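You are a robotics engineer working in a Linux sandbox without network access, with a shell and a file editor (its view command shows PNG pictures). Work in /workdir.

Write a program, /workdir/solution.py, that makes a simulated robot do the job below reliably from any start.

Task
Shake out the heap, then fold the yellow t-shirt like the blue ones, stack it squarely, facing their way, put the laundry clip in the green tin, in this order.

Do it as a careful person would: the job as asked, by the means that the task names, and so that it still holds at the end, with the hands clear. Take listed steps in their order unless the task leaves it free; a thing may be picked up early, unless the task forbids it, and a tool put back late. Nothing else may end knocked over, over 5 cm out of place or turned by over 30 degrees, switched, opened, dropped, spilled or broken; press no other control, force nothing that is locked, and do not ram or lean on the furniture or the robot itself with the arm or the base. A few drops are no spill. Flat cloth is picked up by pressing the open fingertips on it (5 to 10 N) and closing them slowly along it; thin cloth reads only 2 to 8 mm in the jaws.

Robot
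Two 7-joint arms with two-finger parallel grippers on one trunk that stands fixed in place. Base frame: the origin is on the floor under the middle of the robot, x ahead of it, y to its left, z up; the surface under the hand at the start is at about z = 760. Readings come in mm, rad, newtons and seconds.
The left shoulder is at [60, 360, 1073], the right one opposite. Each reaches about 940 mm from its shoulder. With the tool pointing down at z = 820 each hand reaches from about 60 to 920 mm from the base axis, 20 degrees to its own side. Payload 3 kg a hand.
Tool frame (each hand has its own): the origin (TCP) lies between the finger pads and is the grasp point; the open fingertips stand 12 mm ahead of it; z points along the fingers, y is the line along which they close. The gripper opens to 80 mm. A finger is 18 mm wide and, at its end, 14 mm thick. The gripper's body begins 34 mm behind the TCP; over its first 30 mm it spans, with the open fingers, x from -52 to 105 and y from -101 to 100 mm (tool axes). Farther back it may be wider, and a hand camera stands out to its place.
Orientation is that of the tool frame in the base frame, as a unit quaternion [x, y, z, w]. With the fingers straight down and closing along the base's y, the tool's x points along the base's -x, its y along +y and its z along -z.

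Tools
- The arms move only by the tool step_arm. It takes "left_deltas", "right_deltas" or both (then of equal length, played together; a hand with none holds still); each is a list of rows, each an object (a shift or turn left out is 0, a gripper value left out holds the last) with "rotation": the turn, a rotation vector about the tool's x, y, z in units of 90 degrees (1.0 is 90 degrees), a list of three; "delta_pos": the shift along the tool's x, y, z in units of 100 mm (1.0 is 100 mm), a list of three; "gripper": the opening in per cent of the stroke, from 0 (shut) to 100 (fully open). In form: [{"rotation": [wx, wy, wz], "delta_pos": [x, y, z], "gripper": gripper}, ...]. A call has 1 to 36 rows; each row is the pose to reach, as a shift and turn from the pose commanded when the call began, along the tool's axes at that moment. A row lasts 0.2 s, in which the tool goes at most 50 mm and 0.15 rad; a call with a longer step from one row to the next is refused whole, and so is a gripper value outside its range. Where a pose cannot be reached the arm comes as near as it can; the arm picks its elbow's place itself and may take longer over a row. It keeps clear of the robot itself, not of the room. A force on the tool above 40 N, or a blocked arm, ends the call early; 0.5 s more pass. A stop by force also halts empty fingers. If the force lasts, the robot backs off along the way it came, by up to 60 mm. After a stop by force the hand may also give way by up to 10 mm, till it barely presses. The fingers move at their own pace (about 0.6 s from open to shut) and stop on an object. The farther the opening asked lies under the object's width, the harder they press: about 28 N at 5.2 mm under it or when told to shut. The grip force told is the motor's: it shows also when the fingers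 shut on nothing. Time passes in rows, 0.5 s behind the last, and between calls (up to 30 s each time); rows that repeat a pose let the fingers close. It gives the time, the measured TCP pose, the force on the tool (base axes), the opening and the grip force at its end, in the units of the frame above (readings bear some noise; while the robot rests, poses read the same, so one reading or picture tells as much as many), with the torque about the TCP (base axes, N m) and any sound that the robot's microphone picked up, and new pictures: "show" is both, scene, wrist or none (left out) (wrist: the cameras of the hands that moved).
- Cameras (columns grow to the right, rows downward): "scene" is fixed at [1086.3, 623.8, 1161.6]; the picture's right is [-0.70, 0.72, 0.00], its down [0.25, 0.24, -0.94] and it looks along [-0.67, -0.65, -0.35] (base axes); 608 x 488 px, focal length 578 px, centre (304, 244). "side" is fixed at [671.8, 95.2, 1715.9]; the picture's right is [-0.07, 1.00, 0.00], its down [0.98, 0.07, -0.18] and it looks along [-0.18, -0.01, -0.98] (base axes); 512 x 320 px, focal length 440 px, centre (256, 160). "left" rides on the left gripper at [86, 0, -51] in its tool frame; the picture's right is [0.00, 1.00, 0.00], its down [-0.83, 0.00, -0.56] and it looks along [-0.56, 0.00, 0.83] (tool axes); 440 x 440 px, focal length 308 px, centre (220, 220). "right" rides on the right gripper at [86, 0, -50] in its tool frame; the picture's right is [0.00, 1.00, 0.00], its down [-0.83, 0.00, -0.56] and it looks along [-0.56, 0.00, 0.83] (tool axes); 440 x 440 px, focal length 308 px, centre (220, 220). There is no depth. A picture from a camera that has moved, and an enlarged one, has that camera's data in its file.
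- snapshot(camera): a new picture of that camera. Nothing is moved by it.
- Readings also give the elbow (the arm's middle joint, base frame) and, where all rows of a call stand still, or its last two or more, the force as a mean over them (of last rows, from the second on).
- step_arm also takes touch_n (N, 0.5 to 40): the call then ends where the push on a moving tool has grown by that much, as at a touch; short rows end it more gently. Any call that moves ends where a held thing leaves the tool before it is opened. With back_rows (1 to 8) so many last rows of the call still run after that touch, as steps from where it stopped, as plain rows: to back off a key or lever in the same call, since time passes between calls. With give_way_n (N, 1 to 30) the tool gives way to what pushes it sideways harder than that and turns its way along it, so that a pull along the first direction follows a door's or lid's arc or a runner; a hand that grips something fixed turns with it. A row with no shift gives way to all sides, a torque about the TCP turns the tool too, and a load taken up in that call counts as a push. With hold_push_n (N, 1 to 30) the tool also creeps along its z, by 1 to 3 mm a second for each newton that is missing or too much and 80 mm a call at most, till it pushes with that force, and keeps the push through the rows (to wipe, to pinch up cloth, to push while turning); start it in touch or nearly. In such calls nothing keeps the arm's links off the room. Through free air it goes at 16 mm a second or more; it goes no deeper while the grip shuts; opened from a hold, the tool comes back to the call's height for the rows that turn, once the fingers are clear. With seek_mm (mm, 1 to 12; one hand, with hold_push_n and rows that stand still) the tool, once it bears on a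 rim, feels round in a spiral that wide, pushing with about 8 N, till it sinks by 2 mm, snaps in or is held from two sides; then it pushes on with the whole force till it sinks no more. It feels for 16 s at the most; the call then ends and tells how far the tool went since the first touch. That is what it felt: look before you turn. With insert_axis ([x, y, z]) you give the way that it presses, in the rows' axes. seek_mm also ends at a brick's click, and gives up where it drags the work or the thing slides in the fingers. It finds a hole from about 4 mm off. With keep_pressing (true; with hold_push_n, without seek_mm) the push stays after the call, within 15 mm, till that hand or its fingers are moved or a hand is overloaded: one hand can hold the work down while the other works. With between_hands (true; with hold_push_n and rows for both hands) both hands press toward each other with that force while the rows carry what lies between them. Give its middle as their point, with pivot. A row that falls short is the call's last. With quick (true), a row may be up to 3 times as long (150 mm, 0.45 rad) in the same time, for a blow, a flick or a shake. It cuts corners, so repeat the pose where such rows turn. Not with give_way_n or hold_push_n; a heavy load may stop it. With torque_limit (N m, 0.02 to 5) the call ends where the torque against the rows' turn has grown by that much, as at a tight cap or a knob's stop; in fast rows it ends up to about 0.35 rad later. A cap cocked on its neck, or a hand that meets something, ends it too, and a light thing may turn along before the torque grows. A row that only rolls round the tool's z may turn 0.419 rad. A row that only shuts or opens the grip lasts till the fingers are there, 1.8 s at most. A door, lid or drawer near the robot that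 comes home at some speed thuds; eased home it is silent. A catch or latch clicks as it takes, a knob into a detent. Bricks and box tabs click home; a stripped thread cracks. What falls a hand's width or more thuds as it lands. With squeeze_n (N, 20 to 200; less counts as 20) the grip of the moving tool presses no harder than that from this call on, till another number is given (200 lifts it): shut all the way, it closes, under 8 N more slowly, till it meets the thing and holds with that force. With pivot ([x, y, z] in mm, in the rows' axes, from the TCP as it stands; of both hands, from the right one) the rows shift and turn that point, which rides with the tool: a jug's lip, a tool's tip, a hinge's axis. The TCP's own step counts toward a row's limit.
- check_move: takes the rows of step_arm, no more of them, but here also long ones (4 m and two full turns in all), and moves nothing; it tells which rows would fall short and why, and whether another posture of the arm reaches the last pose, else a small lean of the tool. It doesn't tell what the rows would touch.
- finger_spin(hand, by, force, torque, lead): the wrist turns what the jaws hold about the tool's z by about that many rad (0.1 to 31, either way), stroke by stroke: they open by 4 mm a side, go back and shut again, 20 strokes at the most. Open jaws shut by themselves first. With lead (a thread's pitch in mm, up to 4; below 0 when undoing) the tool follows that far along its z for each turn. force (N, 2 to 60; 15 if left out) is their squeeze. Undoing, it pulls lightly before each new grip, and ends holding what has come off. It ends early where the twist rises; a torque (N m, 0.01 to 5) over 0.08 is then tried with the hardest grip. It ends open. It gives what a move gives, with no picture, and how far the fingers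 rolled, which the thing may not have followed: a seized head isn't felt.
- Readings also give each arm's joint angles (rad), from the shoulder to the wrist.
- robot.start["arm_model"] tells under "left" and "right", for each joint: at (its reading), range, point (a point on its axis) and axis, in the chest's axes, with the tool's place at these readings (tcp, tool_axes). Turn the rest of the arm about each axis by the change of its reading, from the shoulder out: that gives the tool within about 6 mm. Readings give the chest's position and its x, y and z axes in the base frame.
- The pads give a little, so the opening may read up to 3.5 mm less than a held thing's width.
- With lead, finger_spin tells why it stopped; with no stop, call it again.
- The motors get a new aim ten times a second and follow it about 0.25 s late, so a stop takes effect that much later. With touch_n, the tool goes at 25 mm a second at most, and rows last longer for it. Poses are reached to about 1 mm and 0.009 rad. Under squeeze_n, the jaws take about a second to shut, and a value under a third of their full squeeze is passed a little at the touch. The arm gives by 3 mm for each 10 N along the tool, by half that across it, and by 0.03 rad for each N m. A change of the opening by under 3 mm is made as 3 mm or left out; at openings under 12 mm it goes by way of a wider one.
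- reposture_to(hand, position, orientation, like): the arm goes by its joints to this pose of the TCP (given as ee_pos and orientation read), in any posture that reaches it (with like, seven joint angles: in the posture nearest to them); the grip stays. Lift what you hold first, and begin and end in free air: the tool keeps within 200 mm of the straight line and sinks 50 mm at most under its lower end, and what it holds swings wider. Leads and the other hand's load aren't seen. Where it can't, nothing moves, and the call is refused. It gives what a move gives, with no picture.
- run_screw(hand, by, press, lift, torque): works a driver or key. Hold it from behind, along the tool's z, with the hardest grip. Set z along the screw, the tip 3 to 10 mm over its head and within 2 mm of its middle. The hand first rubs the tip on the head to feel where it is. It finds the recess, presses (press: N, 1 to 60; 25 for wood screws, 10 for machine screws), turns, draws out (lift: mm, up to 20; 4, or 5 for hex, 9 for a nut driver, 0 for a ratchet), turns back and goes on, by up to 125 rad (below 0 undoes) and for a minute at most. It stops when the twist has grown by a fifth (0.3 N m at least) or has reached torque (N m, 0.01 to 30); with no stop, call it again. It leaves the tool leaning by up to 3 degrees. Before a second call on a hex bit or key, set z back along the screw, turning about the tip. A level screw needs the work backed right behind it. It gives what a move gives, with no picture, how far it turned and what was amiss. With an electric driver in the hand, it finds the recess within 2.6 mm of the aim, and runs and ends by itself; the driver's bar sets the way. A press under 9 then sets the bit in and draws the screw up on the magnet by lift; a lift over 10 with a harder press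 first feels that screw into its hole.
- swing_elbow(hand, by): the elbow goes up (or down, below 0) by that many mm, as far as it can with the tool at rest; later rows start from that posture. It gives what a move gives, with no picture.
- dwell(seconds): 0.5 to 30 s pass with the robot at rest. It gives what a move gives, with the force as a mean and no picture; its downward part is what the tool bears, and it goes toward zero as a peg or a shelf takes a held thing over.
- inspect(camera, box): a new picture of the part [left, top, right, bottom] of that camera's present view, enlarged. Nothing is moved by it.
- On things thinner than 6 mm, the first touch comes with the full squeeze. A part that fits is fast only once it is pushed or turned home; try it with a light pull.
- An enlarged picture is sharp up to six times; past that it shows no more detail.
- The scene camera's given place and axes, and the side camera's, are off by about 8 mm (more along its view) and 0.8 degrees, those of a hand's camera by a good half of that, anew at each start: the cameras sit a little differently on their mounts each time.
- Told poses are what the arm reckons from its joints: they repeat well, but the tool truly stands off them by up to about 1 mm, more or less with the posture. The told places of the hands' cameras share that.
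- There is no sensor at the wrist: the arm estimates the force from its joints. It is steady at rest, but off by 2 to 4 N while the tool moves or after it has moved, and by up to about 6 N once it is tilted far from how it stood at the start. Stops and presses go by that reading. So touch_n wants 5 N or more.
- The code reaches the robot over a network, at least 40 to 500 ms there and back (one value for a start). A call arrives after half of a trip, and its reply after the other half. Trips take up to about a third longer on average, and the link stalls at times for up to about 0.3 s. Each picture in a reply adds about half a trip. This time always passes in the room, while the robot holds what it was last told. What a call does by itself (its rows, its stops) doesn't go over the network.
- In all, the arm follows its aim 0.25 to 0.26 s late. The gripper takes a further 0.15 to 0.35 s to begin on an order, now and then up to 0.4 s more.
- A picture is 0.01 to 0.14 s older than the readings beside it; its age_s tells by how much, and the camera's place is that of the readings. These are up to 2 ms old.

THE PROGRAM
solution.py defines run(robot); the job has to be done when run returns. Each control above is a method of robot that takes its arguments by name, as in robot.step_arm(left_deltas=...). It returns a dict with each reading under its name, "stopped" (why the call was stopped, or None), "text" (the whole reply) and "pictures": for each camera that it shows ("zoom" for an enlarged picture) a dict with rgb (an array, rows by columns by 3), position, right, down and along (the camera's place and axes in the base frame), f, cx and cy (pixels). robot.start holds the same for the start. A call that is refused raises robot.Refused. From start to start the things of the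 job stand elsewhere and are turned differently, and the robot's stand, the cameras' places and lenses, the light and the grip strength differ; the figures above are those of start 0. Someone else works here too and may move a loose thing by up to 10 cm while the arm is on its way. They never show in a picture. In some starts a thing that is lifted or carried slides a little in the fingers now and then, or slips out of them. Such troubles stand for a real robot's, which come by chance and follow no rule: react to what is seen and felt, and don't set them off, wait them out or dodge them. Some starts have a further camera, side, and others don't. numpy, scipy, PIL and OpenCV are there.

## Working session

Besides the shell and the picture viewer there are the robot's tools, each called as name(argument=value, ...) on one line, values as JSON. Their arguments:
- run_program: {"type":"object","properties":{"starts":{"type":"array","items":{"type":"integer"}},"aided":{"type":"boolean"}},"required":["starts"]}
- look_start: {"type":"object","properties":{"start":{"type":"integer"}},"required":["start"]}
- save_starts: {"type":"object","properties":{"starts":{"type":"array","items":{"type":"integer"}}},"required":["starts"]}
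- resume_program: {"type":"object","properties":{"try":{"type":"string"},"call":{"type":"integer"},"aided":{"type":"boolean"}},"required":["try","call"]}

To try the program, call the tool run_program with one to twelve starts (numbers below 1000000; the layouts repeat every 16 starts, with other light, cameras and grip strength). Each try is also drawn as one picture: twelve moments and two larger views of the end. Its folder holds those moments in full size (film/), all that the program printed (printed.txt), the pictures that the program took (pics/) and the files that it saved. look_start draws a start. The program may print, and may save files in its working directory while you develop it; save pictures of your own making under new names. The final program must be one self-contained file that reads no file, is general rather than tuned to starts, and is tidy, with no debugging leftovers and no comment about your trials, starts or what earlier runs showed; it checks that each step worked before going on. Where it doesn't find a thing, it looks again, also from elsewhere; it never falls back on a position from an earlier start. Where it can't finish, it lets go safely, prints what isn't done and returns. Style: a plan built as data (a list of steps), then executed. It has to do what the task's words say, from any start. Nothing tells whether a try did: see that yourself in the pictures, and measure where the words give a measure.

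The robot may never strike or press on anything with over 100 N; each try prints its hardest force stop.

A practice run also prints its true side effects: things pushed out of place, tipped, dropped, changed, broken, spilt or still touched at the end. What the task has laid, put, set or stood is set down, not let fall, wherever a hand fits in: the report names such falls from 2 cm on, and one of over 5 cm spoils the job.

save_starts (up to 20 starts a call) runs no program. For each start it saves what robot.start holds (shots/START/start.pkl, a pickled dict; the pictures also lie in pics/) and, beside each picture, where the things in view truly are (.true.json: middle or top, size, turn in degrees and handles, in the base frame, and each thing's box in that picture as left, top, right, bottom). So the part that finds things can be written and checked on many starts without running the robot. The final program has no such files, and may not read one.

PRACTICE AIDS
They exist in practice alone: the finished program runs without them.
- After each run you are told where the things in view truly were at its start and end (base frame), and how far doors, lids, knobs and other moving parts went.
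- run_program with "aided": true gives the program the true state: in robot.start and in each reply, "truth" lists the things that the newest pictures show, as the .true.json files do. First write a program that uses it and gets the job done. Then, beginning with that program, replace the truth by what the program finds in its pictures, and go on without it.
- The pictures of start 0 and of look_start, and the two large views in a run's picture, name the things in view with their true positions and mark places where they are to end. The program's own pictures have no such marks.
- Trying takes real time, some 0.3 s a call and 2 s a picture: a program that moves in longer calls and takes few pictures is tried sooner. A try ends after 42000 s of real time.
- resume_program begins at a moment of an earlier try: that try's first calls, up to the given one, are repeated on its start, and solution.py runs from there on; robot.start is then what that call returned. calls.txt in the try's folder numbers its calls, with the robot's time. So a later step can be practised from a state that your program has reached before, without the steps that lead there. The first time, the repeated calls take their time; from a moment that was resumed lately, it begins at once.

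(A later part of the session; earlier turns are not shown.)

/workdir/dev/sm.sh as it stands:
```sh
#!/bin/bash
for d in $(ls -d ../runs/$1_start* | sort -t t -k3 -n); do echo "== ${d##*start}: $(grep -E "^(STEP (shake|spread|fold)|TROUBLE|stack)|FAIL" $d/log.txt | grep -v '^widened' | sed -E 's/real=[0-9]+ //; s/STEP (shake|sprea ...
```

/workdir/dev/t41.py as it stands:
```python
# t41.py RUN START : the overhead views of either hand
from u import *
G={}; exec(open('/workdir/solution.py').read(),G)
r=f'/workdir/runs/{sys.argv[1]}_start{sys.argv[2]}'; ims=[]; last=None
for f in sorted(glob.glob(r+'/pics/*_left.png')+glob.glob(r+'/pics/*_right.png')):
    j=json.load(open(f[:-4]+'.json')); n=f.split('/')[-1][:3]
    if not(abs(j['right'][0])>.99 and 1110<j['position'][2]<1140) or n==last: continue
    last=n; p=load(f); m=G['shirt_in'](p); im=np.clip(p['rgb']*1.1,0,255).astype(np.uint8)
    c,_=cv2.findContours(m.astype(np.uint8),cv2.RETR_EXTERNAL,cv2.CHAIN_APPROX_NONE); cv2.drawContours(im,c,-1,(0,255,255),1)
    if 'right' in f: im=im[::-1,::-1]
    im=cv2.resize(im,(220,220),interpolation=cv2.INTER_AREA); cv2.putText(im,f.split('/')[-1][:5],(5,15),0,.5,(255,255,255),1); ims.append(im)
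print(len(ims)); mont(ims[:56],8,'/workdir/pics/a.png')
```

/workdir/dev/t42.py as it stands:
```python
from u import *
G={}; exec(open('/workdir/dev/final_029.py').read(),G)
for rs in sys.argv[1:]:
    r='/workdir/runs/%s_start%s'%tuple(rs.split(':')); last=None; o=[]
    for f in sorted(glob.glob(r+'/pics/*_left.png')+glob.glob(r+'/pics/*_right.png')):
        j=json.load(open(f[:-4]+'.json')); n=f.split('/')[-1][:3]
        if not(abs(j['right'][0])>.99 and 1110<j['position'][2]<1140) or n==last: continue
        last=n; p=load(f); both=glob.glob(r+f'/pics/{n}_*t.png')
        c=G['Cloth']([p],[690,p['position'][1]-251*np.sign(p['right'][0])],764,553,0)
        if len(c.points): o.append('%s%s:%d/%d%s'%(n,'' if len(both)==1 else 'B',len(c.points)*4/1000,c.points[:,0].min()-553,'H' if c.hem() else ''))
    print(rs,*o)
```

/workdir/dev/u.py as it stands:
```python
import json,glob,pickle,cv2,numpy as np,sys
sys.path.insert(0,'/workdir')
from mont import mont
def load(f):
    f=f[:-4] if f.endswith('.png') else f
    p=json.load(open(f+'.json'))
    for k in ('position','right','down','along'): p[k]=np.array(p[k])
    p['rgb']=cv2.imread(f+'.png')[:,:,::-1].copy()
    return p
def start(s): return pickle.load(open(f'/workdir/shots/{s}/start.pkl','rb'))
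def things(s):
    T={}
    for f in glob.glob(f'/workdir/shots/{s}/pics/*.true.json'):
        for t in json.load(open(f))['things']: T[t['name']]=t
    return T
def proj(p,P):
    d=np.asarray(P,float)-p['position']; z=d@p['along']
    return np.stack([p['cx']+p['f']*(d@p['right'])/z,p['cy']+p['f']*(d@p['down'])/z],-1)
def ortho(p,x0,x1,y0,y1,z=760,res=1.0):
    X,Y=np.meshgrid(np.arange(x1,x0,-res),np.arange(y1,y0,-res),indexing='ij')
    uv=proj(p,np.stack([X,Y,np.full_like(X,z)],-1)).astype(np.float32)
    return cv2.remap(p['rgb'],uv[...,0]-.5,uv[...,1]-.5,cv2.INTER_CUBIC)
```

run_program(starts=[72,75,50,105,108,109,112,88,98,101,103,106], aided=true)

```text
start 72: the program ran to its end; ended at 525 s after 206 calls; force stops 0; side effects: none; picture: runs/030_start72/film.png
truly, at the start (base frame, mm): yellow t-shirt middle [703.0, -3.0, 793.0], its own corners (two of the hem, then the upper outer ends) [[765.0, -3.0, 762.0], [710.0, -10.0, 761.0], [671.0, 91.0, 761.0], [746.0, -75.0, 761.0]], the middle of its top edge [614.0, 17.0, 762.0], 20% lying open; laundry clip middle [635.0, 252.0, 768.0], turned -72.0 degrees; tee tin top [620.0, 398.0, 764.0], turned -93.0 degrees; green tin middle [620.0, 398.0, 775.0], turned -93.0 degrees; shallow wicker basket middle [686.0, -345.0, 790.0], turned -91.0 degrees; folded blue t-shirt middle [836.0, 279.0, 795.0], turned -92.0 degrees
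truly, at the end (base frame, mm): yellow t-shirt middle [828.0, 258.0, 817.0], its own corners (two of the hem, then the upper outer ends) [[890.0, 237.0, 807.0], [915.0, 196.0, 810.0], [868.0, 294.0, 815.0], [829.0, 232.0, 810.0]], the middle of its top edge [943.0, 248.0, 809.0], 29% lying open; laundry clip middle [618.0, 410.0, 772.0], turned -93.0 degrees; tee tin top [617.0, 402.0, 764.0], turned -93.0 degrees; green tin middle [617.0, 402.0, 775.0], turned -93.0 degrees; shallow wicker basket middle [686.0, -345.0, 790.0], turned -91.0 degrees; folded blue t-shirt middle [841.0, 257.0, 795.0], turned -93.0 degrees; flat wooden tray middle [820.0, 256.0, 764.0], turned -95.0 degrees; folded blue t-shirt middle [841.0, 246.0, 774.0], turned -96.0 degrees
truly, parts that move: nutcracker lever turns from -7 (shut) to 100 (open) degrees: 100 at the start, 100 to 100 on the way, 100 at the end

start 75: the program ran to its end; ended at 370 s after 153 calls; force stops 1, the hardest at 40 N; side effects: none; picture: runs/030_start75/film.png
truly, at the start (base frame, mm): yellow t-shirt middle [703.0, -3.0, 793.0], its own corners (two of the hem, then the upper outer ends) [[765.0, -3.0, 762.0], [710.0, -10.0, 761.0], [671.0, 91.0, 761.0], [746.0, -75.0, 761.0]], the middle of its top edge [614.0, 17.0, 762.0], 20% lying open; laundry clip middle [649.0, 250.0, 768.0], turned -60.0 degrees; tee tin top [636.0, 411.0, 764.0], turned -86.0 degrees; green tin middle [636.0, 411.0, 775.0], turned -86.0 degrees; cup of rice middle [940.0, -130.0, 786.0], turned 0.0 degrees; walnut middle [898.0, -259.0, 783.0], turned -150.0 degrees; shallow wicker basket middle [700.0, -382.0, 790.0], turned -90.0 degrees; walnut middle [898.0, -301.0, 783.0], turned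 -30.0 degrees; nut bowl middle [910.0, -280.0, 781.0], turned 0.0 degrees; walnut middle [934.0, -280.0, 783.0], turned 90.0 degrees; folded blue t-shirt middle [834.0, 318.0, 795.0], turned -84.0 degrees
truly, at the end (base frame, mm): yellow t-shirt middle [844.0, 294.0, 817.0], its own corners (two of the hem, then the upper outer ends) [[924.0, 317.0, 807.0], [907.0, 267.0, 819.0], [887.0, 305.0, 809.0], [847.0, 257.0, 806.0]], the middle of its top edge [959.0, 307.0, 807.0], 28% lying open; laundry clip middle [640.0, 428.0, 772.0], turned -85.0 degrees; tee tin top [638.0, 418.0, 764.0], turned -86.0 degrees; green tin middle [638.0, 418.0, 775.0], turned -86.0 degrees; folded blue t-shirt middle [857.0, 295.0, 795.0], turned -86.0 degrees; flat wooden tray middle [838.0, 292.0, 764.0], turned -89.0 degrees; folded blue t-shirt middle [862.0, 289.0, 774.0], turned -89.0 degrees; shallow wicker basket middle [700.0, -382.0, 790.0], turned -90.0 degrees
truly, parts that move: nutcracker lever turns from -7 (shut) to 100 (open) degrees: 100 at the start, 100 to 100 on the way, 100 at the end

start 50: the program ran to its end; ended at 341 s after 138 calls; force stops 0; side effects: none; picture: runs/030_start50/film.png
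truly, at the start (base frame, mm): yellow t-shirt middle [703.0, 97.0, 793.0], its own corners (two of the hem, then the upper outer ends) [[765.0, 97.0, 762.0], [710.0, 90.0, 761.0], [671.0, 191.0, 761.0], [746.0, 25.0, 761.0]], the middle of its top edge [614.0, 117.0, 762.0], 20% lying open; laundry clip middle [600.0, 375.0, 768.0], turned 159.0 degrees; tee tin top [632.0, 501.0, 764.0], turned -82.0 degrees; green tin middle [632.0, 501.0, 775.0], turned -82.0 degrees; shallow wicker basket middle [689.0, -286.0, 790.0], turned -87.0 degrees
truly, at the end (base frame, mm): yellow t-shirt middle [855.0, 366.0, 816.0], its own corners (two of the hem, then the upper outer ends) [[944.0, 375.0, 807.0], [938.0, 323.0, 808.0], [900.0, 381.0, 812.0], [852.0, 340.0, 807.0]], the middle of its top edge [966.0, 361.0, 810.0], 29% lying open; laundry clip middle [635.0, 511.0, 772.0], turned 96.0 degrees; tee tin top [635.0, 505.0, 764.0], turned -81.0 degrees; green tin middle [635.0, 505.0, 775.0], turned -81.0 degrees; shallow wicker basket middle [687.0, -291.0, 790.0], turned -88.0 degrees; folded blue t-shirt middle [865.0, 365.0, 795.0], turned -95.0 degrees; flat wooden tray middle [845.0, 365.0, 764.0], turned -97.0 degrees; folded blue t-shirt middle [865.0, 353.0, 774.0], turned -98.0 degrees

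start 105: the program ran to its end; ended at 541 s after 226 calls; force stops 0; side effects: none; picture: runs/030_start105/film.png
truly, at the start (base frame, mm): yellow t-shirt middle [703.0, -103.0, 793.0], its own corners (two of the hem, then the upper outer ends) [[765.0, -103.0, 762.0], [710.0, -110.0, 761.0], [671.0, -9.0, 761.0], [746.0, -175.0, 761.0]], the middle of its top edge [614.0, -83.0, 762.0], 20% lying open; laundry clip middle [600.0, 187.0, 768.0], turned -81.0 degrees; tee tin top [621.0, 321.0, 764.0], turned -96.0 degrees; green tin middle [621.0, 321.0, 775.0], turned -96.0 degrees; cup of rice middle [940.0, -230.0, 786.0], turned 0.0 degrees; shallow wicker basket middle [694.0, -465.0, 790.0], turned -87.0 degrees; walnut middle [898.0, -359.0, 783.0], turned -150.0 degrees
truly, at the end (base frame, mm): yellow t-shirt middle [814.0, 242.0, 817.0], its own corners (two of the hem, then the upper outer ends) [[899.0, 258.0, 807.0], [905.0, 228.0, 807.0], [860.0, 285.0, 815.0], [805.0, 224.0, 806.0]], the middle of its top edge [927.0, 236.0, 808.0], 29% lying open; laundry clip middle [611.0, 329.0, 772.0], turned -94.0 degrees; tee tin top [611.0, 326.0, 764.0], turned -97.0 degrees; green tin middle [611.0, 326.0, 775.0], turned -97.0 degrees; folded blue t-shirt middle [827.0, 238.0, 795.0], turned -91.0 degrees; flat wooden tray middle [811.0, 237.0, 764.0], turned -92.0 degrees; folded blue t-shirt middle [829.0, 229.0, 774.0], turned -94.0 degrees; shallow wicker basket middle [695.0, -467.0, 790.0], turned -87.0 degrees

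start 108: the program ran to its end; ended at 368 s after 146 calls; force stops 0; side effects: none; picture: runs/030_start108/film.png
truly, at the start (base frame, mm): yellow t-shirt middle [707.0, 3.0, 793.0], its own corners (two of the hem, then the upper outer ends) [[645.0, 3.0, 762.0], [700.0, 10.0, 761.0], [739.0, -91.0, 761.0], [664.0, 75.0, 761.0]], the middle of its top edge [796.0, -17.0, 762.0], 19% lying open; laundry clip middle [620.0, 243.0, 768.0], turned 95.0 degrees; tee tin top [629.0, 415.0, 764.0], turned -94.0 degrees; green tin middle [629.0, 415.0, 775.0], turned -94.0 degrees
truly, at the end (base frame, mm): yellow t-shirt middle [852.0, 265.0, 818.0], its own corners (two of the hem, then the upper outer ends) [[945.0, 284.0, 807.0], [936.0, 266.0, 810.0], [883.0, 310.0, 814.0], [861.0, 244.0, 808.0]], the middle of its top edge [964.0, 267.0, 807.0], 28% lying open; laundry clip middle [627.0, 424.0, 772.0], turned 88.0 degrees; tee tin top [628.0, 419.0, 764.0], turned -94.0 degrees; green tin middle [628.0, 419.0, 775.0], turned -94.0 degrees; folded blue t-shirt middle [856.0, 265.0, 795.0], turned -88.0 degrees; shallow wicker basket middle [688.0, -389.0, 790.0], turned -88.0 degrees; flat wooden tray middle [836.0, 261.0, 764.0], turned -89.0 degrees; folded blue t-shirt middle [859.0, 260.0, 774.0], turned -90.0 degrees
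truly, parts that move: nutcracker lever turns from -7 (shut) to 100 (open) degrees: 100 at the start, 100 to 100 on the way, 100 at the end

start 109: the program ran to its end; ended at 407 s after 163 calls; force stops 0; side effects: none; picture: runs/030_start109/film.png
truly, at the start (base frame, mm): yellow t-shirt middle [703.0, 97.0, 793.0], its own corners (two of the hem, then the upper outer ends) [[765.0, 97.0, 762.0], [710.0, 90.0, 761.0], [671.0, 191.0, 761.0], [746.0, 25.0, 761.0]], the middle of its top edge [614.0, 117.0, 762.0], 20% lying open; laundry clip middle [641.0, 361.0, 768.0], turned 75.0 degrees; tee tin top [619.0, 523.0, 764.0], turned -82.0 degrees; green tin middle [619.0, 523.0, 775.0], turned -82.0 degrees; shallow wicker basket middle [686.0, -258.0, 790.0], turned -90.0 degrees
truly, at the end (base frame, mm): yellow t-shirt middle [809.0, 350.0, 817.0], its own corners (two of the hem, then the upper outer ends) [[890.0, 354.0, 807.0], [885.0, 318.0, 812.0], [857.0, 377.0, 815.0], [822.0, 316.0, 806.0]], the middle of its top edge [925.0, 345.0, 807.0], 29% lying open; laundry clip middle [621.0, 542.0, 772.0], turned 99.0 degrees; tee tin top [619.0, 531.0, 764.0], turned -82.0 degrees; green tin middle [619.0, 531.0, 775.0], turned -82.0 degrees; shallow wicker basket middle [686.0, -258.0, 790.0], turned -90.0 degrees; folded blue t-shirt middle [820.0, 345.0, 795.0], turned -92.0 degrees; flat wooden tray middle [800.0, 342.0, 764.0], turned -94.0 degrees; folded blue t-shirt middle [822.0, 335.0, 774.0], turned -95.0 degrees
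truly, parts that move: nutcracker lever turns from -7 (shut) to 100 (open) degrees: 100 at the start, 100 to 100 on the way, 100 at the end

start 112: the program ran to its end; ended at 1476 s after 590 calls; force stops 1, the hardest at 40 N; side effects: none; picture: runs/030_start112/film.png
truly, at the start (base frame, mm): yellow t-shirt middle [707.0, -97.0, 793.0], its own corners (two of the hem, then the upper outer ends) [[645.0, -97.0, 762.0], [700.0, -90.0, 761.0], [739.0, -191.0, 761.0], [664.0, -25.0, 761.0]], the middle of its top edge [796.0, -117.0, 762.0], 19% lying open; laundry clip middle [623.0, 158.0, 768.0], turned 70.0 degrees; tee tin top [616.0, 305.0, 764.0], turned -84.0 degrees; green tin middle [616.0, 305.0, 775.0], turned -84.0 degrees; shallow wicker basket middle [695.0, -467.0, 790.0], turned -93.0 degrees; cup of rice middle [940.0, -230.0, 786.0], turned 0.0 degrees
truly, at the end (base frame, mm): yellow t-shirt middle [866.0, 207.0, 819.0], its own corners (two of the hem, then the upper outer ends) [[877.0, 160.0, 807.0], [952.0, 158.0, 826.0], [909.0, 257.0, 812.0], [890.0, 193.0, 806.0]], the middle of its top edge [985.0, 235.0, 808.0], 29% lying open; laundry clip middle [621.0, 316.0, 772.0], turned 98.0 degrees; tee tin top [623.0, 310.0, 764.0], turned -84.0 degrees; green tin middle [623.0, 310.0, 775.0], turned -84.0 degrees; folded blue t-shirt middle [888.0, 207.0, 795.0], turned -75.0 degrees; flat wooden tray middle [868.0, 203.0, 764.0], turned -78.0 degrees; folded blue t-shirt middle [892.0, 207.0, 774.0], turned -78.0 degrees; shallow wicker basket middle [695.0, -467.0, 790.0], turned -93.0 degrees
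truly, parts that move: nutcracker lever turns from -7 (shut) to 100 (open) degrees: 100 at the start, 100 to 100 on the way, 100 at the end

start 88: the program ran to its end; ended at 315 s after 138 calls; force stops 0; side effects: none; picture: runs/030_start88/film.png
truly, at the start (base frame, mm): yellow t-shirt middle [703.0, -3.0, 793.0], its own corners (two of the hem, then the upper outer ends) [[765.0, -3.0, 762.0], [710.0, -10.0, 761.0], [671.0, 91.0, 761.0], [746.0, -75.0, 761.0]], the middle of its top edge [614.0, 17.0, 762.0], 20% lying open; laundry clip middle [635.0, 252.0, 768.0], turned -72.0 degrees; tee tin top [620.0, 398.0, 764.0], turned -93.0 degrees; green tin middle [620.0, 398.0, 775.0], turned -93.0 degrees; folded blue t-shirt middle [836.0, 279.0, 795.0], turned -92.0 degrees; cup of rice middle [940.0, -130.0, 786.0], turned 0.0 degrees; shallow wicker basket middle [686.0, -345.0, 790.0], turned -91.0 degrees
truly, at the end (base frame, mm): yellow t-shirt middle [838.0, 254.0, 818.0], its own corners (two of the hem, then the upper outer ends) [[931.0, 266.0, 807.0], [896.0, 190.0, 824.0], [885.0, 287.0, 814.0], [839.0, 240.0, 806.0]], the middle of its top edge [950.0, 250.0, 808.0], 28% lying open; laundry clip middle [621.0, 408.0, 772.0], turned -97.0 degrees; tee tin top [622.0, 402.0, 764.0], turned -93.0 degrees; green tin middle [622.0, 402.0, 775.0], turned -93.0 degrees; shallow wicker basket middle [686.0, -345.0, 790.0], turned -91.0 degrees; folded blue t-shirt middle [849.0, 258.0, 795.0], turned -91.0 degrees; flat wooden tray middle [827.0, 257.0, 764.0], turned -93.0 degrees; folded blue t-shirt middle [848.0, 249.0, 774.0], turned -94.0 degrees
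truly, parts that move: nutcracker lever turns from -7 (shut) to 100 (open) degrees: 100 at the start, 100 to 100 on the way, 100 at the end

start 98: the program ran to its end; ended at 416 s after 159 calls; force stops 0; side effects: none; picture: runs/030_start98/film.png
truly, at the start (base frame, mm): yellow t-shirt middle [703.0, 97.0, 793.0], its own corners (two of the hem, then the upper outer ends) [[765.0, 97.0, 762.0], [710.0, 90.0, 761.0], [671.0, 191.0, 761.0], [746.0, 25.0, 761.0]], the middle of its top edge [614.0, 117.0, 762.0], 20% lying open; laundry clip middle [600.0, 375.0, 768.0], turned 159.0 degrees; tee tin top [632.0, 501.0, 764.0], turned -82.0 degrees; green tin middle [632.0, 501.0, 775.0], turned -82.0 degrees
truly, at the end (base frame, mm): yellow t-shirt middle [853.0, 356.0, 817.0], its own corners (two of the hem, then the upper outer ends) [[924.0, 372.0, 811.0], [913.0, 346.0, 818.0], [901.0, 385.0, 815.0], [853.0, 319.0, 806.0]], the middle of its top edge [978.0, 342.0, 808.0], 30% lying open; laundry clip middle [631.0, 509.0, 772.0], turned 97.0 degrees; tee tin top [632.0, 505.0, 764.0], turned -82.0 degrees; green tin middle [632.0, 505.0, 775.0], turned -82.0 degrees; shallow wicker basket middle [689.0, -287.0, 790.0], turned -87.0 degrees; folded blue t-shirt middle [865.0, 358.0, 795.0], turned -96.0 degrees; flat wooden tray middle [845.0, 359.0, 764.0], turned -97.0 degrees; folded blue t-shirt middle [864.0, 345.0, 774.0], turned -99.0 degrees
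truly, parts that move: nutcracker lever turns from -7 (shut) to 100 (open) degrees: 100 at the start, 100 to 100 on the way, 100 at the end

start 101: the program ran to its end; ended at 513 s after 214 calls; force stops 0; side effects: none; picture: runs/030_start101/film.png
truly, at the start (base frame, mm): yellow t-shirt middle [707.0, 103.0, 793.0], its own corners (two of the hem, then the upper outer ends) [[645.0, 103.0, 762.0], [700.0, 110.0, 761.0], [739.0, 9.0, 761.0], [664.0, 175.0, 761.0]], the middle of its top edge [796.0, 83.0, 762.0], 19% lying open; laundry clip middle [636.0, 346.0, 768.0], turned 55.0 degrees; tee tin top [630.0, 549.0, 764.0], turned -109.0 degrees; green tin middle [630.0, 549.0, 775.0], turned -109.0 degrees
truly, at the end (base frame, mm): yellow t-shirt middle [839.0, 366.0, 818.0], its own corners (two of the hem, then the upper outer ends) [[900.0, 355.0, 807.0], [917.0, 329.0, 810.0], [885.0, 411.0, 819.0], [834.0, 352.0, 806.0]], the middle of its top edge [959.0, 349.0, 807.0], 29% lying open; laundry clip middle [633.0, 557.0, 772.0], turned 73.0 degrees; tee tin top [632.0, 553.0, 764.0], turned -109.0 degrees; green tin middle [632.0, 553.0, 775.0], turned -109.0 degrees; shallow wicker basket middle [684.0, -293.0, 790.0], turned -91.0 degrees; folded blue t-shirt middle [857.0, 356.0, 795.0], turned -93.0 degrees; flat wooden tray middle [839.0, 355.0, 764.0], turned -95.0 degrees; folded blue t-shirt middle [861.0, 346.0, 774.0], turned -95.0 degrees
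truly, parts that move: nutcracker lever turns from -7 (shut) to 100 (open) degrees: 100 at the start, 100 to 100 on the way, 100 at the end

start 103: the program ran to its end; ended at 420 s after 155 calls; force stops 0; side effects: none; picture: runs/030_start103/film.png
truly, at the start (base frame, mm): yellow t-shirt middle [703.0, 97.0, 793.0], its own corners (two of the hem, then the upper outer ends) [[765.0, 97.0, 762.0], [710.0, 90.0, 761.0], [671.0, 191.0, 761.0], [746.0, 25.0, 761.0]], the middle of its top edge [614.0, 117.0, 762.0], 20% lying open; laundry clip middle [608.0, 394.0, 768.0], turned -72.0 degrees; tee tin top [640.0, 515.0, 764.0], turned -86.0 degrees; green tin middle [640.0, 515.0, 775.0], turned -86.0 degrees
truly, at the end (base frame, mm): yellow t-shirt middle [858.0, 360.0, 818.0], its own corners (two of the hem, then the upper outer ends) [[929.0, 335.0, 807.0], [949.0, 317.0, 807.0], [901.0, 376.0, 818.0], [848.0, 340.0, 811.0]], the middle of its top edge [968.0, 337.0, 809.0], 28% lying open; laundry clip middle [642.0, 524.0, 772.0], turned -84.0 degrees; tee tin top [641.0, 519.0, 764.0], turned -86.0 degrees; green tin middle [641.0, 519.0, 775.0], turned -86.0 degrees; shallow wicker basket middle [687.0, -293.0, 790.0], turned -87.0 degrees; folded blue t-shirt middle [868.0, 355.0, 795.0], turned -102.0 degrees; flat wooden tray middle [849.0, 359.0, 764.0], turned -104.0 degrees; folded blue t-shirt middle [867.0, 344.0, 774.0], turned -104.0 degrees

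start 106: the program ran to its end; ended at 429 s after 160 calls; force stops 0; side effects: none; picture: runs/030_start106/film.png
truly, at the start (base frame, mm): yellow t-shirt middle [707.0, 103.0, 793.0], its own corners (two of the hem, then the upper outer ends) [[645.0, 103.0, 762.0], [700.0, 110.0, 761.0], [739.0, 9.0, 761.0], [664.0, 175.0, 761.0]], the middle of its top edge [796.0, 83.0, 762.0], 19% lying open; laundry clip middle [642.0, 338.0, 768.0], turned -153.0 degrees; tee tin top [630.0, 487.0, 764.0], turned -84.0 degrees; shallow wicker basket middle [691.0, -242.0, 790.0], turned -85.0 degrees; green tin middle [630.0, 487.0, 775.0], turned -84.0 degrees
truly, at the end (base frame, mm): yellow t-shirt middle [896.0, 360.0, 818.0], its own corners (two of the hem, then the upper outer ends) [[962.0, 350.0, 807.0], [991.0, 342.0, 807.0], [949.0, 391.0, 820.0], [910.0, 323.0, 806.0]], the middle of its top edge [1010.0, 363.0, 807.0], 28% lying open; laundry clip middle [633.0, 499.0, 772.0], turned 101.0 degrees; tee tin top [633.0, 492.0, 764.0], turned -84.0 degrees; green tin middle [633.0, 492.0, 775.0], turned -84.0 degrees; shallow wicker basket middle [687.0, -257.0, 790.0], turned -87.0 degrees; folded blue t-shirt middle [901.0, 358.0, 795.0], turned -90.0 degrees; flat wooden tray middle [880.0, 355.0, 764.0], turned -92.0 degrees; folded blue t-shirt middle [902.0, 350.0, 774.0], turned -93.0 degrees
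truly, parts that move: nutcracker lever turns from -7 (shut) to 100 (open) degrees: 100 at the start, 100 to 100 on the way, 100 at the end
```

```bash
cd /workdir/dev && ./sm.sh 030; cat ../runs/030_start*/printed.txt | head; python3 t28.py 030
```

```text
== 50: #shake|! the hem does not come to lie flat|#shake|#spread|# across|# onto the pile|stack [-7.   1.1  2.1  5.6] size [9.2 4.5] (([11.2, 1.4]),3)|stack [-6.3 -8.2 -0.8  5. ] size [ 5.5 13.2] (([9.3,0.7]),2)|
== 72: #shake|! the hem does not come to lie flat|#shake|! the hem does not come to lie flat|#shake|! the hem does not come to lie flat|#shake|#shake|! the hem does not come to lie flat|#shake|#shake|#spread|# across|# onto the pile|stack [-8.8 -1.2  1.4  1.3] size [10.3  2.5] (([11. ,-3.1]),1)|stack [-8.8 -3.1 -0.2  0.9] size [8.6 4. ] (([ 9. ,-3.4]),0)|! clip|
== 75: #shake|! the hem does not come to lie flat|#shake|pinched FAIL t=97.2 L [688,47,779] 4.4 [0,-1,2] R [796,-145,780] 4.2 [1,1,1] stopped in row 15 (right hand): t|! stopped in row 15 (right hand): the force on the tool passed its limit at 40 N|#shake|! the hem does not come to lie flat|#shake|#spread|# across|# onto the pile|stack [-5.4  0.5  0.8  2.1] size [6.2 1.6] (([16. , 2.8]),2)|stack [-6.1 -0.8  0.7  2.7] size [6.7 3.5] (([16. , 2.8]),2)|
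== 88: #shake|! the hem does not come to lie flat|#shake|#shake|#spread|# across|# onto the pile|stack [-5.4 -1.3  1.1 -1.3] size [ 6.6 -0. ] (([11.8,-7.2]),2)|stack [-4.7 -4.3 -0.7 -1.5] size [4.  2.8] (([ 9.9,-8.6]),1)|
== 98: #shake|! the hem does not come to lie flat|#shake|#shake|#shake|#spread|# across|# onto the pile|stack [-9.2 -4.1  9.4 -0.3] size [18.5  3.8] (([18.2,-5.9]),2)|stack [-8.  -4.3  9.   0.1] size [17.   4.4] (([18.2,-5.3]),2)|
== 101: #shake|! the hem does not come to lie flat|#shake|! the hem does not come to lie flat|#shake|! the hem does not come to lie flat|#shake|#shake|#spread|# across|! the shirt does not lie flat|#shake|#spread|# across|# onto the pile|stack [-13.5   4.4   0.4  12.9] size [13.9  8.5] (([ 9.5,-3.2]),2)|stack [-9.5  2.4  0.4 13.6] size [ 9.8 11.2] (([ 9.5,-3.6]),2)|
== 103: #shake|! again ['right']|! the hem does not come to lie flat|#shake|#shake|#spread|# across|# onto the pile|stack [-3.9  1.   1.9  4.1] size [5.7 3.1] (([ 8.9,-2.3]),2)|stack [-3.8 -1.   0.5  4.9] size [4.3 5.9] (([ 7.4,-0.4]),2)|
== 105: #shake|! the hem does not come to lie flat|#shake|#shake|#shake|#shake|! the hem does not come to lie flat|#shake|#shake|over FAIL t=248.0 L [668,-58,938] 39.8 [3,0,0] R [799,-213,823] 7.2 [0,0,-1] |! a hand did not get where it was sent|#shake|#shake|#shake|#shake|#spread|# across|# onto the pile|stack [-10.5  -2.1   0.7   7.4] size [11.2  9.5] (([ 6.6,-7.7]),4)|stack [-9.  -3.5  0.1  7.8] size [ 9.1 11.3] (([ 6.9,-6.1]),4)|
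== 106: #shake|! the hem does not come to lie flat|#shake|#shake|! the hem does not come to lie flat|#shake|#spread|# across|# onto the pile|stack [-2.9  2.1  6.9  1.2] size [ 9.8 -0.9] (([19.9, 0.9]),1)|stack [-2.   0.5  5.3  2. ] size [7.3 1.6] (([18. , 1.8]),1)|
== 108: #shake|! the hem does not come to lie flat|#shake|#shake|#shake|over FAIL t=147.1 L [664,-26,938] 40.0 [1,0,-1] R [797,-179,822] 4.0 [0,-1,2] |! a hand did not get where it was sent|#shake|#spread|# across|# onto the pile|stack [ 2.7 -0.2  8.6  1.2] size [5.9 1.3] (([15.7,-3.3]),0)|stack [ 2.  -1.7  7.9  3.5] size [5.9 5.3] (([15.7,-3.3]),0)|
== 109: .carry_clip FAIL t=28.8 L [645,356,788] 49.9 [2,0,2] R [560,-242,1100] 80.1 [1,1,0] stopped in row 2 (left han|! stopped in row 2 (left hand): the force on the tool changed by as much as was asked; the commanded pose now |#shake|! the hem does not come to lie flat|#shake|#shake|#shake|#shake|#spread|# across|# onto the pile|stack [-5.9  3.8  3.1  8. ] size [9.1 4.2] (([20.3, 2.9]),1)|stack [-4.4  1.7  2.   8.5] size [6.4 6.8] (([18.8, 3.6]),1)|
== 112: #shake|! the hem does not come to lie flat|#shake|#shake|#shake|#shake|#spread|# across|! the shirt does not lie flat|#shake|#spread|! the shirt does not hang by its hem|#shake|#shake|#shake|#shake|#shake|#shake|over FAIL t=439.4 L [618,-34,961] 39.9 [0,-1,-3] R [807,-216,822] 3.8 [-1,0,0] |! a hand did not get where it was sent|#shake|#shake|#shake|! again ['left']|#shake|! the hem does not come to lie flat|#shake|! the hem does not come to lie flat|#shake|#shake|! the hem does not come to lie flat|#shake|#shake|#shake|! the hem does not come to lie flat|#shake|#shake|#shake|#spread|# across|! again ['right']|# onto the pile|! again ['right']|! again ['right']|pinched FAIL t=955.9 L [756,-8,778] 6.5 [-4,1,2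] R [730,-148,773] 45.6 [-1,2,3] stopped in row 9 (right hand):|! stopped in row 9 (right hand): the force on the tool passed its limit at 40 N|#shake|! again ['right']|! the hem does not come to lie flat|#shake|#shake|over FAIL t=1062.0 L [628,-95,925] 39.9 [-2,1,-2] R [807,-236,822] 4.6 [-1,2,1] |! a hand did not get where it was sent|#shake|#shake|over FAIL t=1089.5 L [609,-51,938] 39.9 [-3,-1,-2] R [806,-230,821] 4.2 [2,0,0] |! a hand did not get where it was sent|#shake|! again ['right']|! the hem does not come to lie flat|#shake|#shake|#shake|! the hem does not come to lie flat|#shake|#shake|#spread|# across|# onto the pile|stack [-9.5  4.2  0.6  6.9] size [10.   2.8] (([15.6, 0.3]),1)|stack [-8.  -1.9 -1.5  7.6] size [6.5 9.6] (([15.6, 0.6]),2)|
50 n 3 blue [-106.  104.  -89.   88.] yellow [-116.  106. -100.   94.] beyond (near far right left) [10.  2. 11.  6.] size 222 x 194 vs 210 x 178 fill 0.90
72 n 3 blue [-105.  103.  -88.   88.] yellow [-117.  106.  -91.   91.] beyond (near far right left) [12.  3.  3.  2.] size 223 x 182 vs 208 x 176 fill 0.89
75 n 3 blue [-102.  100.  -85.   86.] yellow [-114.  104.  -93.   91.] beyond (near far right left) [12.  4.  8.  5.] size 218 x 184 vs 202 x 171 fill 0.95
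88 n 3 blue [-105.  104.  -88.   89.] yellow [-112.  106.  -92.   88.] beyond (near far right left) [ 7.  2.  4. -2.] size 218 x 180 vs 209 x 178 fill 0.92
98 n 3 blue [-103.  102.  -87.   86.] yellow [-114.  115.  -93.   88.] beyond (near far right left) [11. 13.  6.  2.] size 230 x 181 vs 205 x 173 fill 0.95
101 n 3 blue [-106.  104.  -89.   89.] yellow [-118.  108.  -88.  108.] beyond (near far right left) [12.  4. -1. 18.] size 226 x 196 vs 210 x 178 fill 0.94
103 n 3 blue [-108.  107.  -92.   92.] yellow [-114.  110.  -93.   99.] beyond (near far right left) [6. 3. 2. 7.] size 225 x 192 vs 215 x 183 fill 0.92
105 n 3 blue [-110.  108.  -92.   91.] yellow [-122.  111.  -98.  102.] beyond (near far right left) [12.  3.  6. 11.] size 233 x 200 vs 218 x 182 fill 0.90
106 n 3 blue [-106.  105.  -90.   90.] yellow [-112.  113.  -91.   95.] beyond (near far right left) [6. 8. 1. 5.] size 225 x 186 vs 211 x 180 fill 0.90
108 n 3 blue [-110.  106.  -90.   91.] yellow [-109.  116.  -93.   94.] beyond (near far right left) [-1. 10.  3.  3.] size 225 x 187 vs 216 x 181 fill 0.91
109 n 3 blue [-102.  100.  -86.   87.] yellow [-110.  106.  -85.   98.] beyond (near far right left) [ 7.  6. -1. 11.] size 215 x 183 vs 202 x 173 fill 0.91
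112 n 4 blue [-105.  104.  -88.   88.] yellow [-117.  106.  -91.   99.] beyond (near far right left) [12.  2.  2. 10.] size 222 x 190 vs 209 x 177 fill 0.88
```

```bash
cd /workdir/dev && python3 t42.py $(for s in 50 72 75 88 98 101 103 105 106 108 109 112; do echo 030:$s; done) | sed -E 's/[0-9]{3}B?:/ /g' ; python3 t41.py 030 112
```

```text
 50  27/53  77/43H  37/19  58/99H  58/97H  99/-31  101/-31  10/33  66/-13  65/-11
 72  21/47  36/103  28/57  51/87  31/113  43/73  30/67  82/-25  36/151  31/67  80/7  86/-13H  86/-17H  109/-19  110/-17  8/15  63/-33  62/-33
 75  29/55  42/119  38/37  38/37  77/37H  38/49  64/65H  68/71H  102/-9  103/-9  13/63  66/-27  65/-25
 88  23/53  70/47H  37/27  82/-1  70/51H  70/49H  98/-31  97/-31  8/19  61/-29  61/-27
 98  27/43  61/85H  31/11  76/-19  85/-11  70/19H  70/21H  110/-125H  90/-15H  45/33  64/-41  64/-43
 101  34/57  76/43H  36/45  39/131  40/49  43/117  38/17  84/-15  81/-13H  80/-11H  98/-107H  72/-5  72/-5  86/3H  86/3H  119/-109H  99/-7H  32/53  61/-15  61/-17
 103  29/53  72/51H  34/75  66/81  101/-15H  100/-15H  101/-31  101/-31  10/-11  62/-9  63/-11
 105  31/41  49/99  33/63  51/57  48/65  84/-51  42/105  37/87  53/79  57/75  58/53  73/19  68/-9  89/-23H  90/-21H  121/-129H  99/-17H  17/59  65/-27  64/-25
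 106  29/59  81/39H  37/57  53/59  34/89  40/-7  89/-13H  90/-11H  115/-109H  96/-3H  16/63  65/-7  64/-7
 108  18/55  85/-5H  35/41  58/17  45/79  44/77  70/23H  74/35H  116/-115H  96/-7H  13/35  60/-17  60/-17
 109  25/55  58/83H  35/-7  77/-7  84/-23  75/31  86/-9H  85/-7H  97/-15  99/-15  27/-9  61/-23  60/-23
 112  28/55  89/-11H  37/23  87/-19  80/33  61/65  85/-13H  79/-11H  95/-113H  68/-5H  68/-5H  95/-5H  95/-3H  40/67  45/101  71/5  64/13  108/-11  80/-11  81/-11  72/41H  46/61  46/61  37/135  34/21  40/151  37/21  55/59  38/111  35/19  63/75  55/69  38/145  40/61  61/73  77/15  82/-17H  80/-15H  100/-113H  79/-5H  59/-9  59/-9  60/-9  43/67  27/85  47/41  47/41  61/-25  62/-21  39/135  40/61  56/57  60/21  37/117  37/45  78/3  80/-9H  80/-5H  108/-17  112/-13  7/21  64/-39  64/-39
63
```

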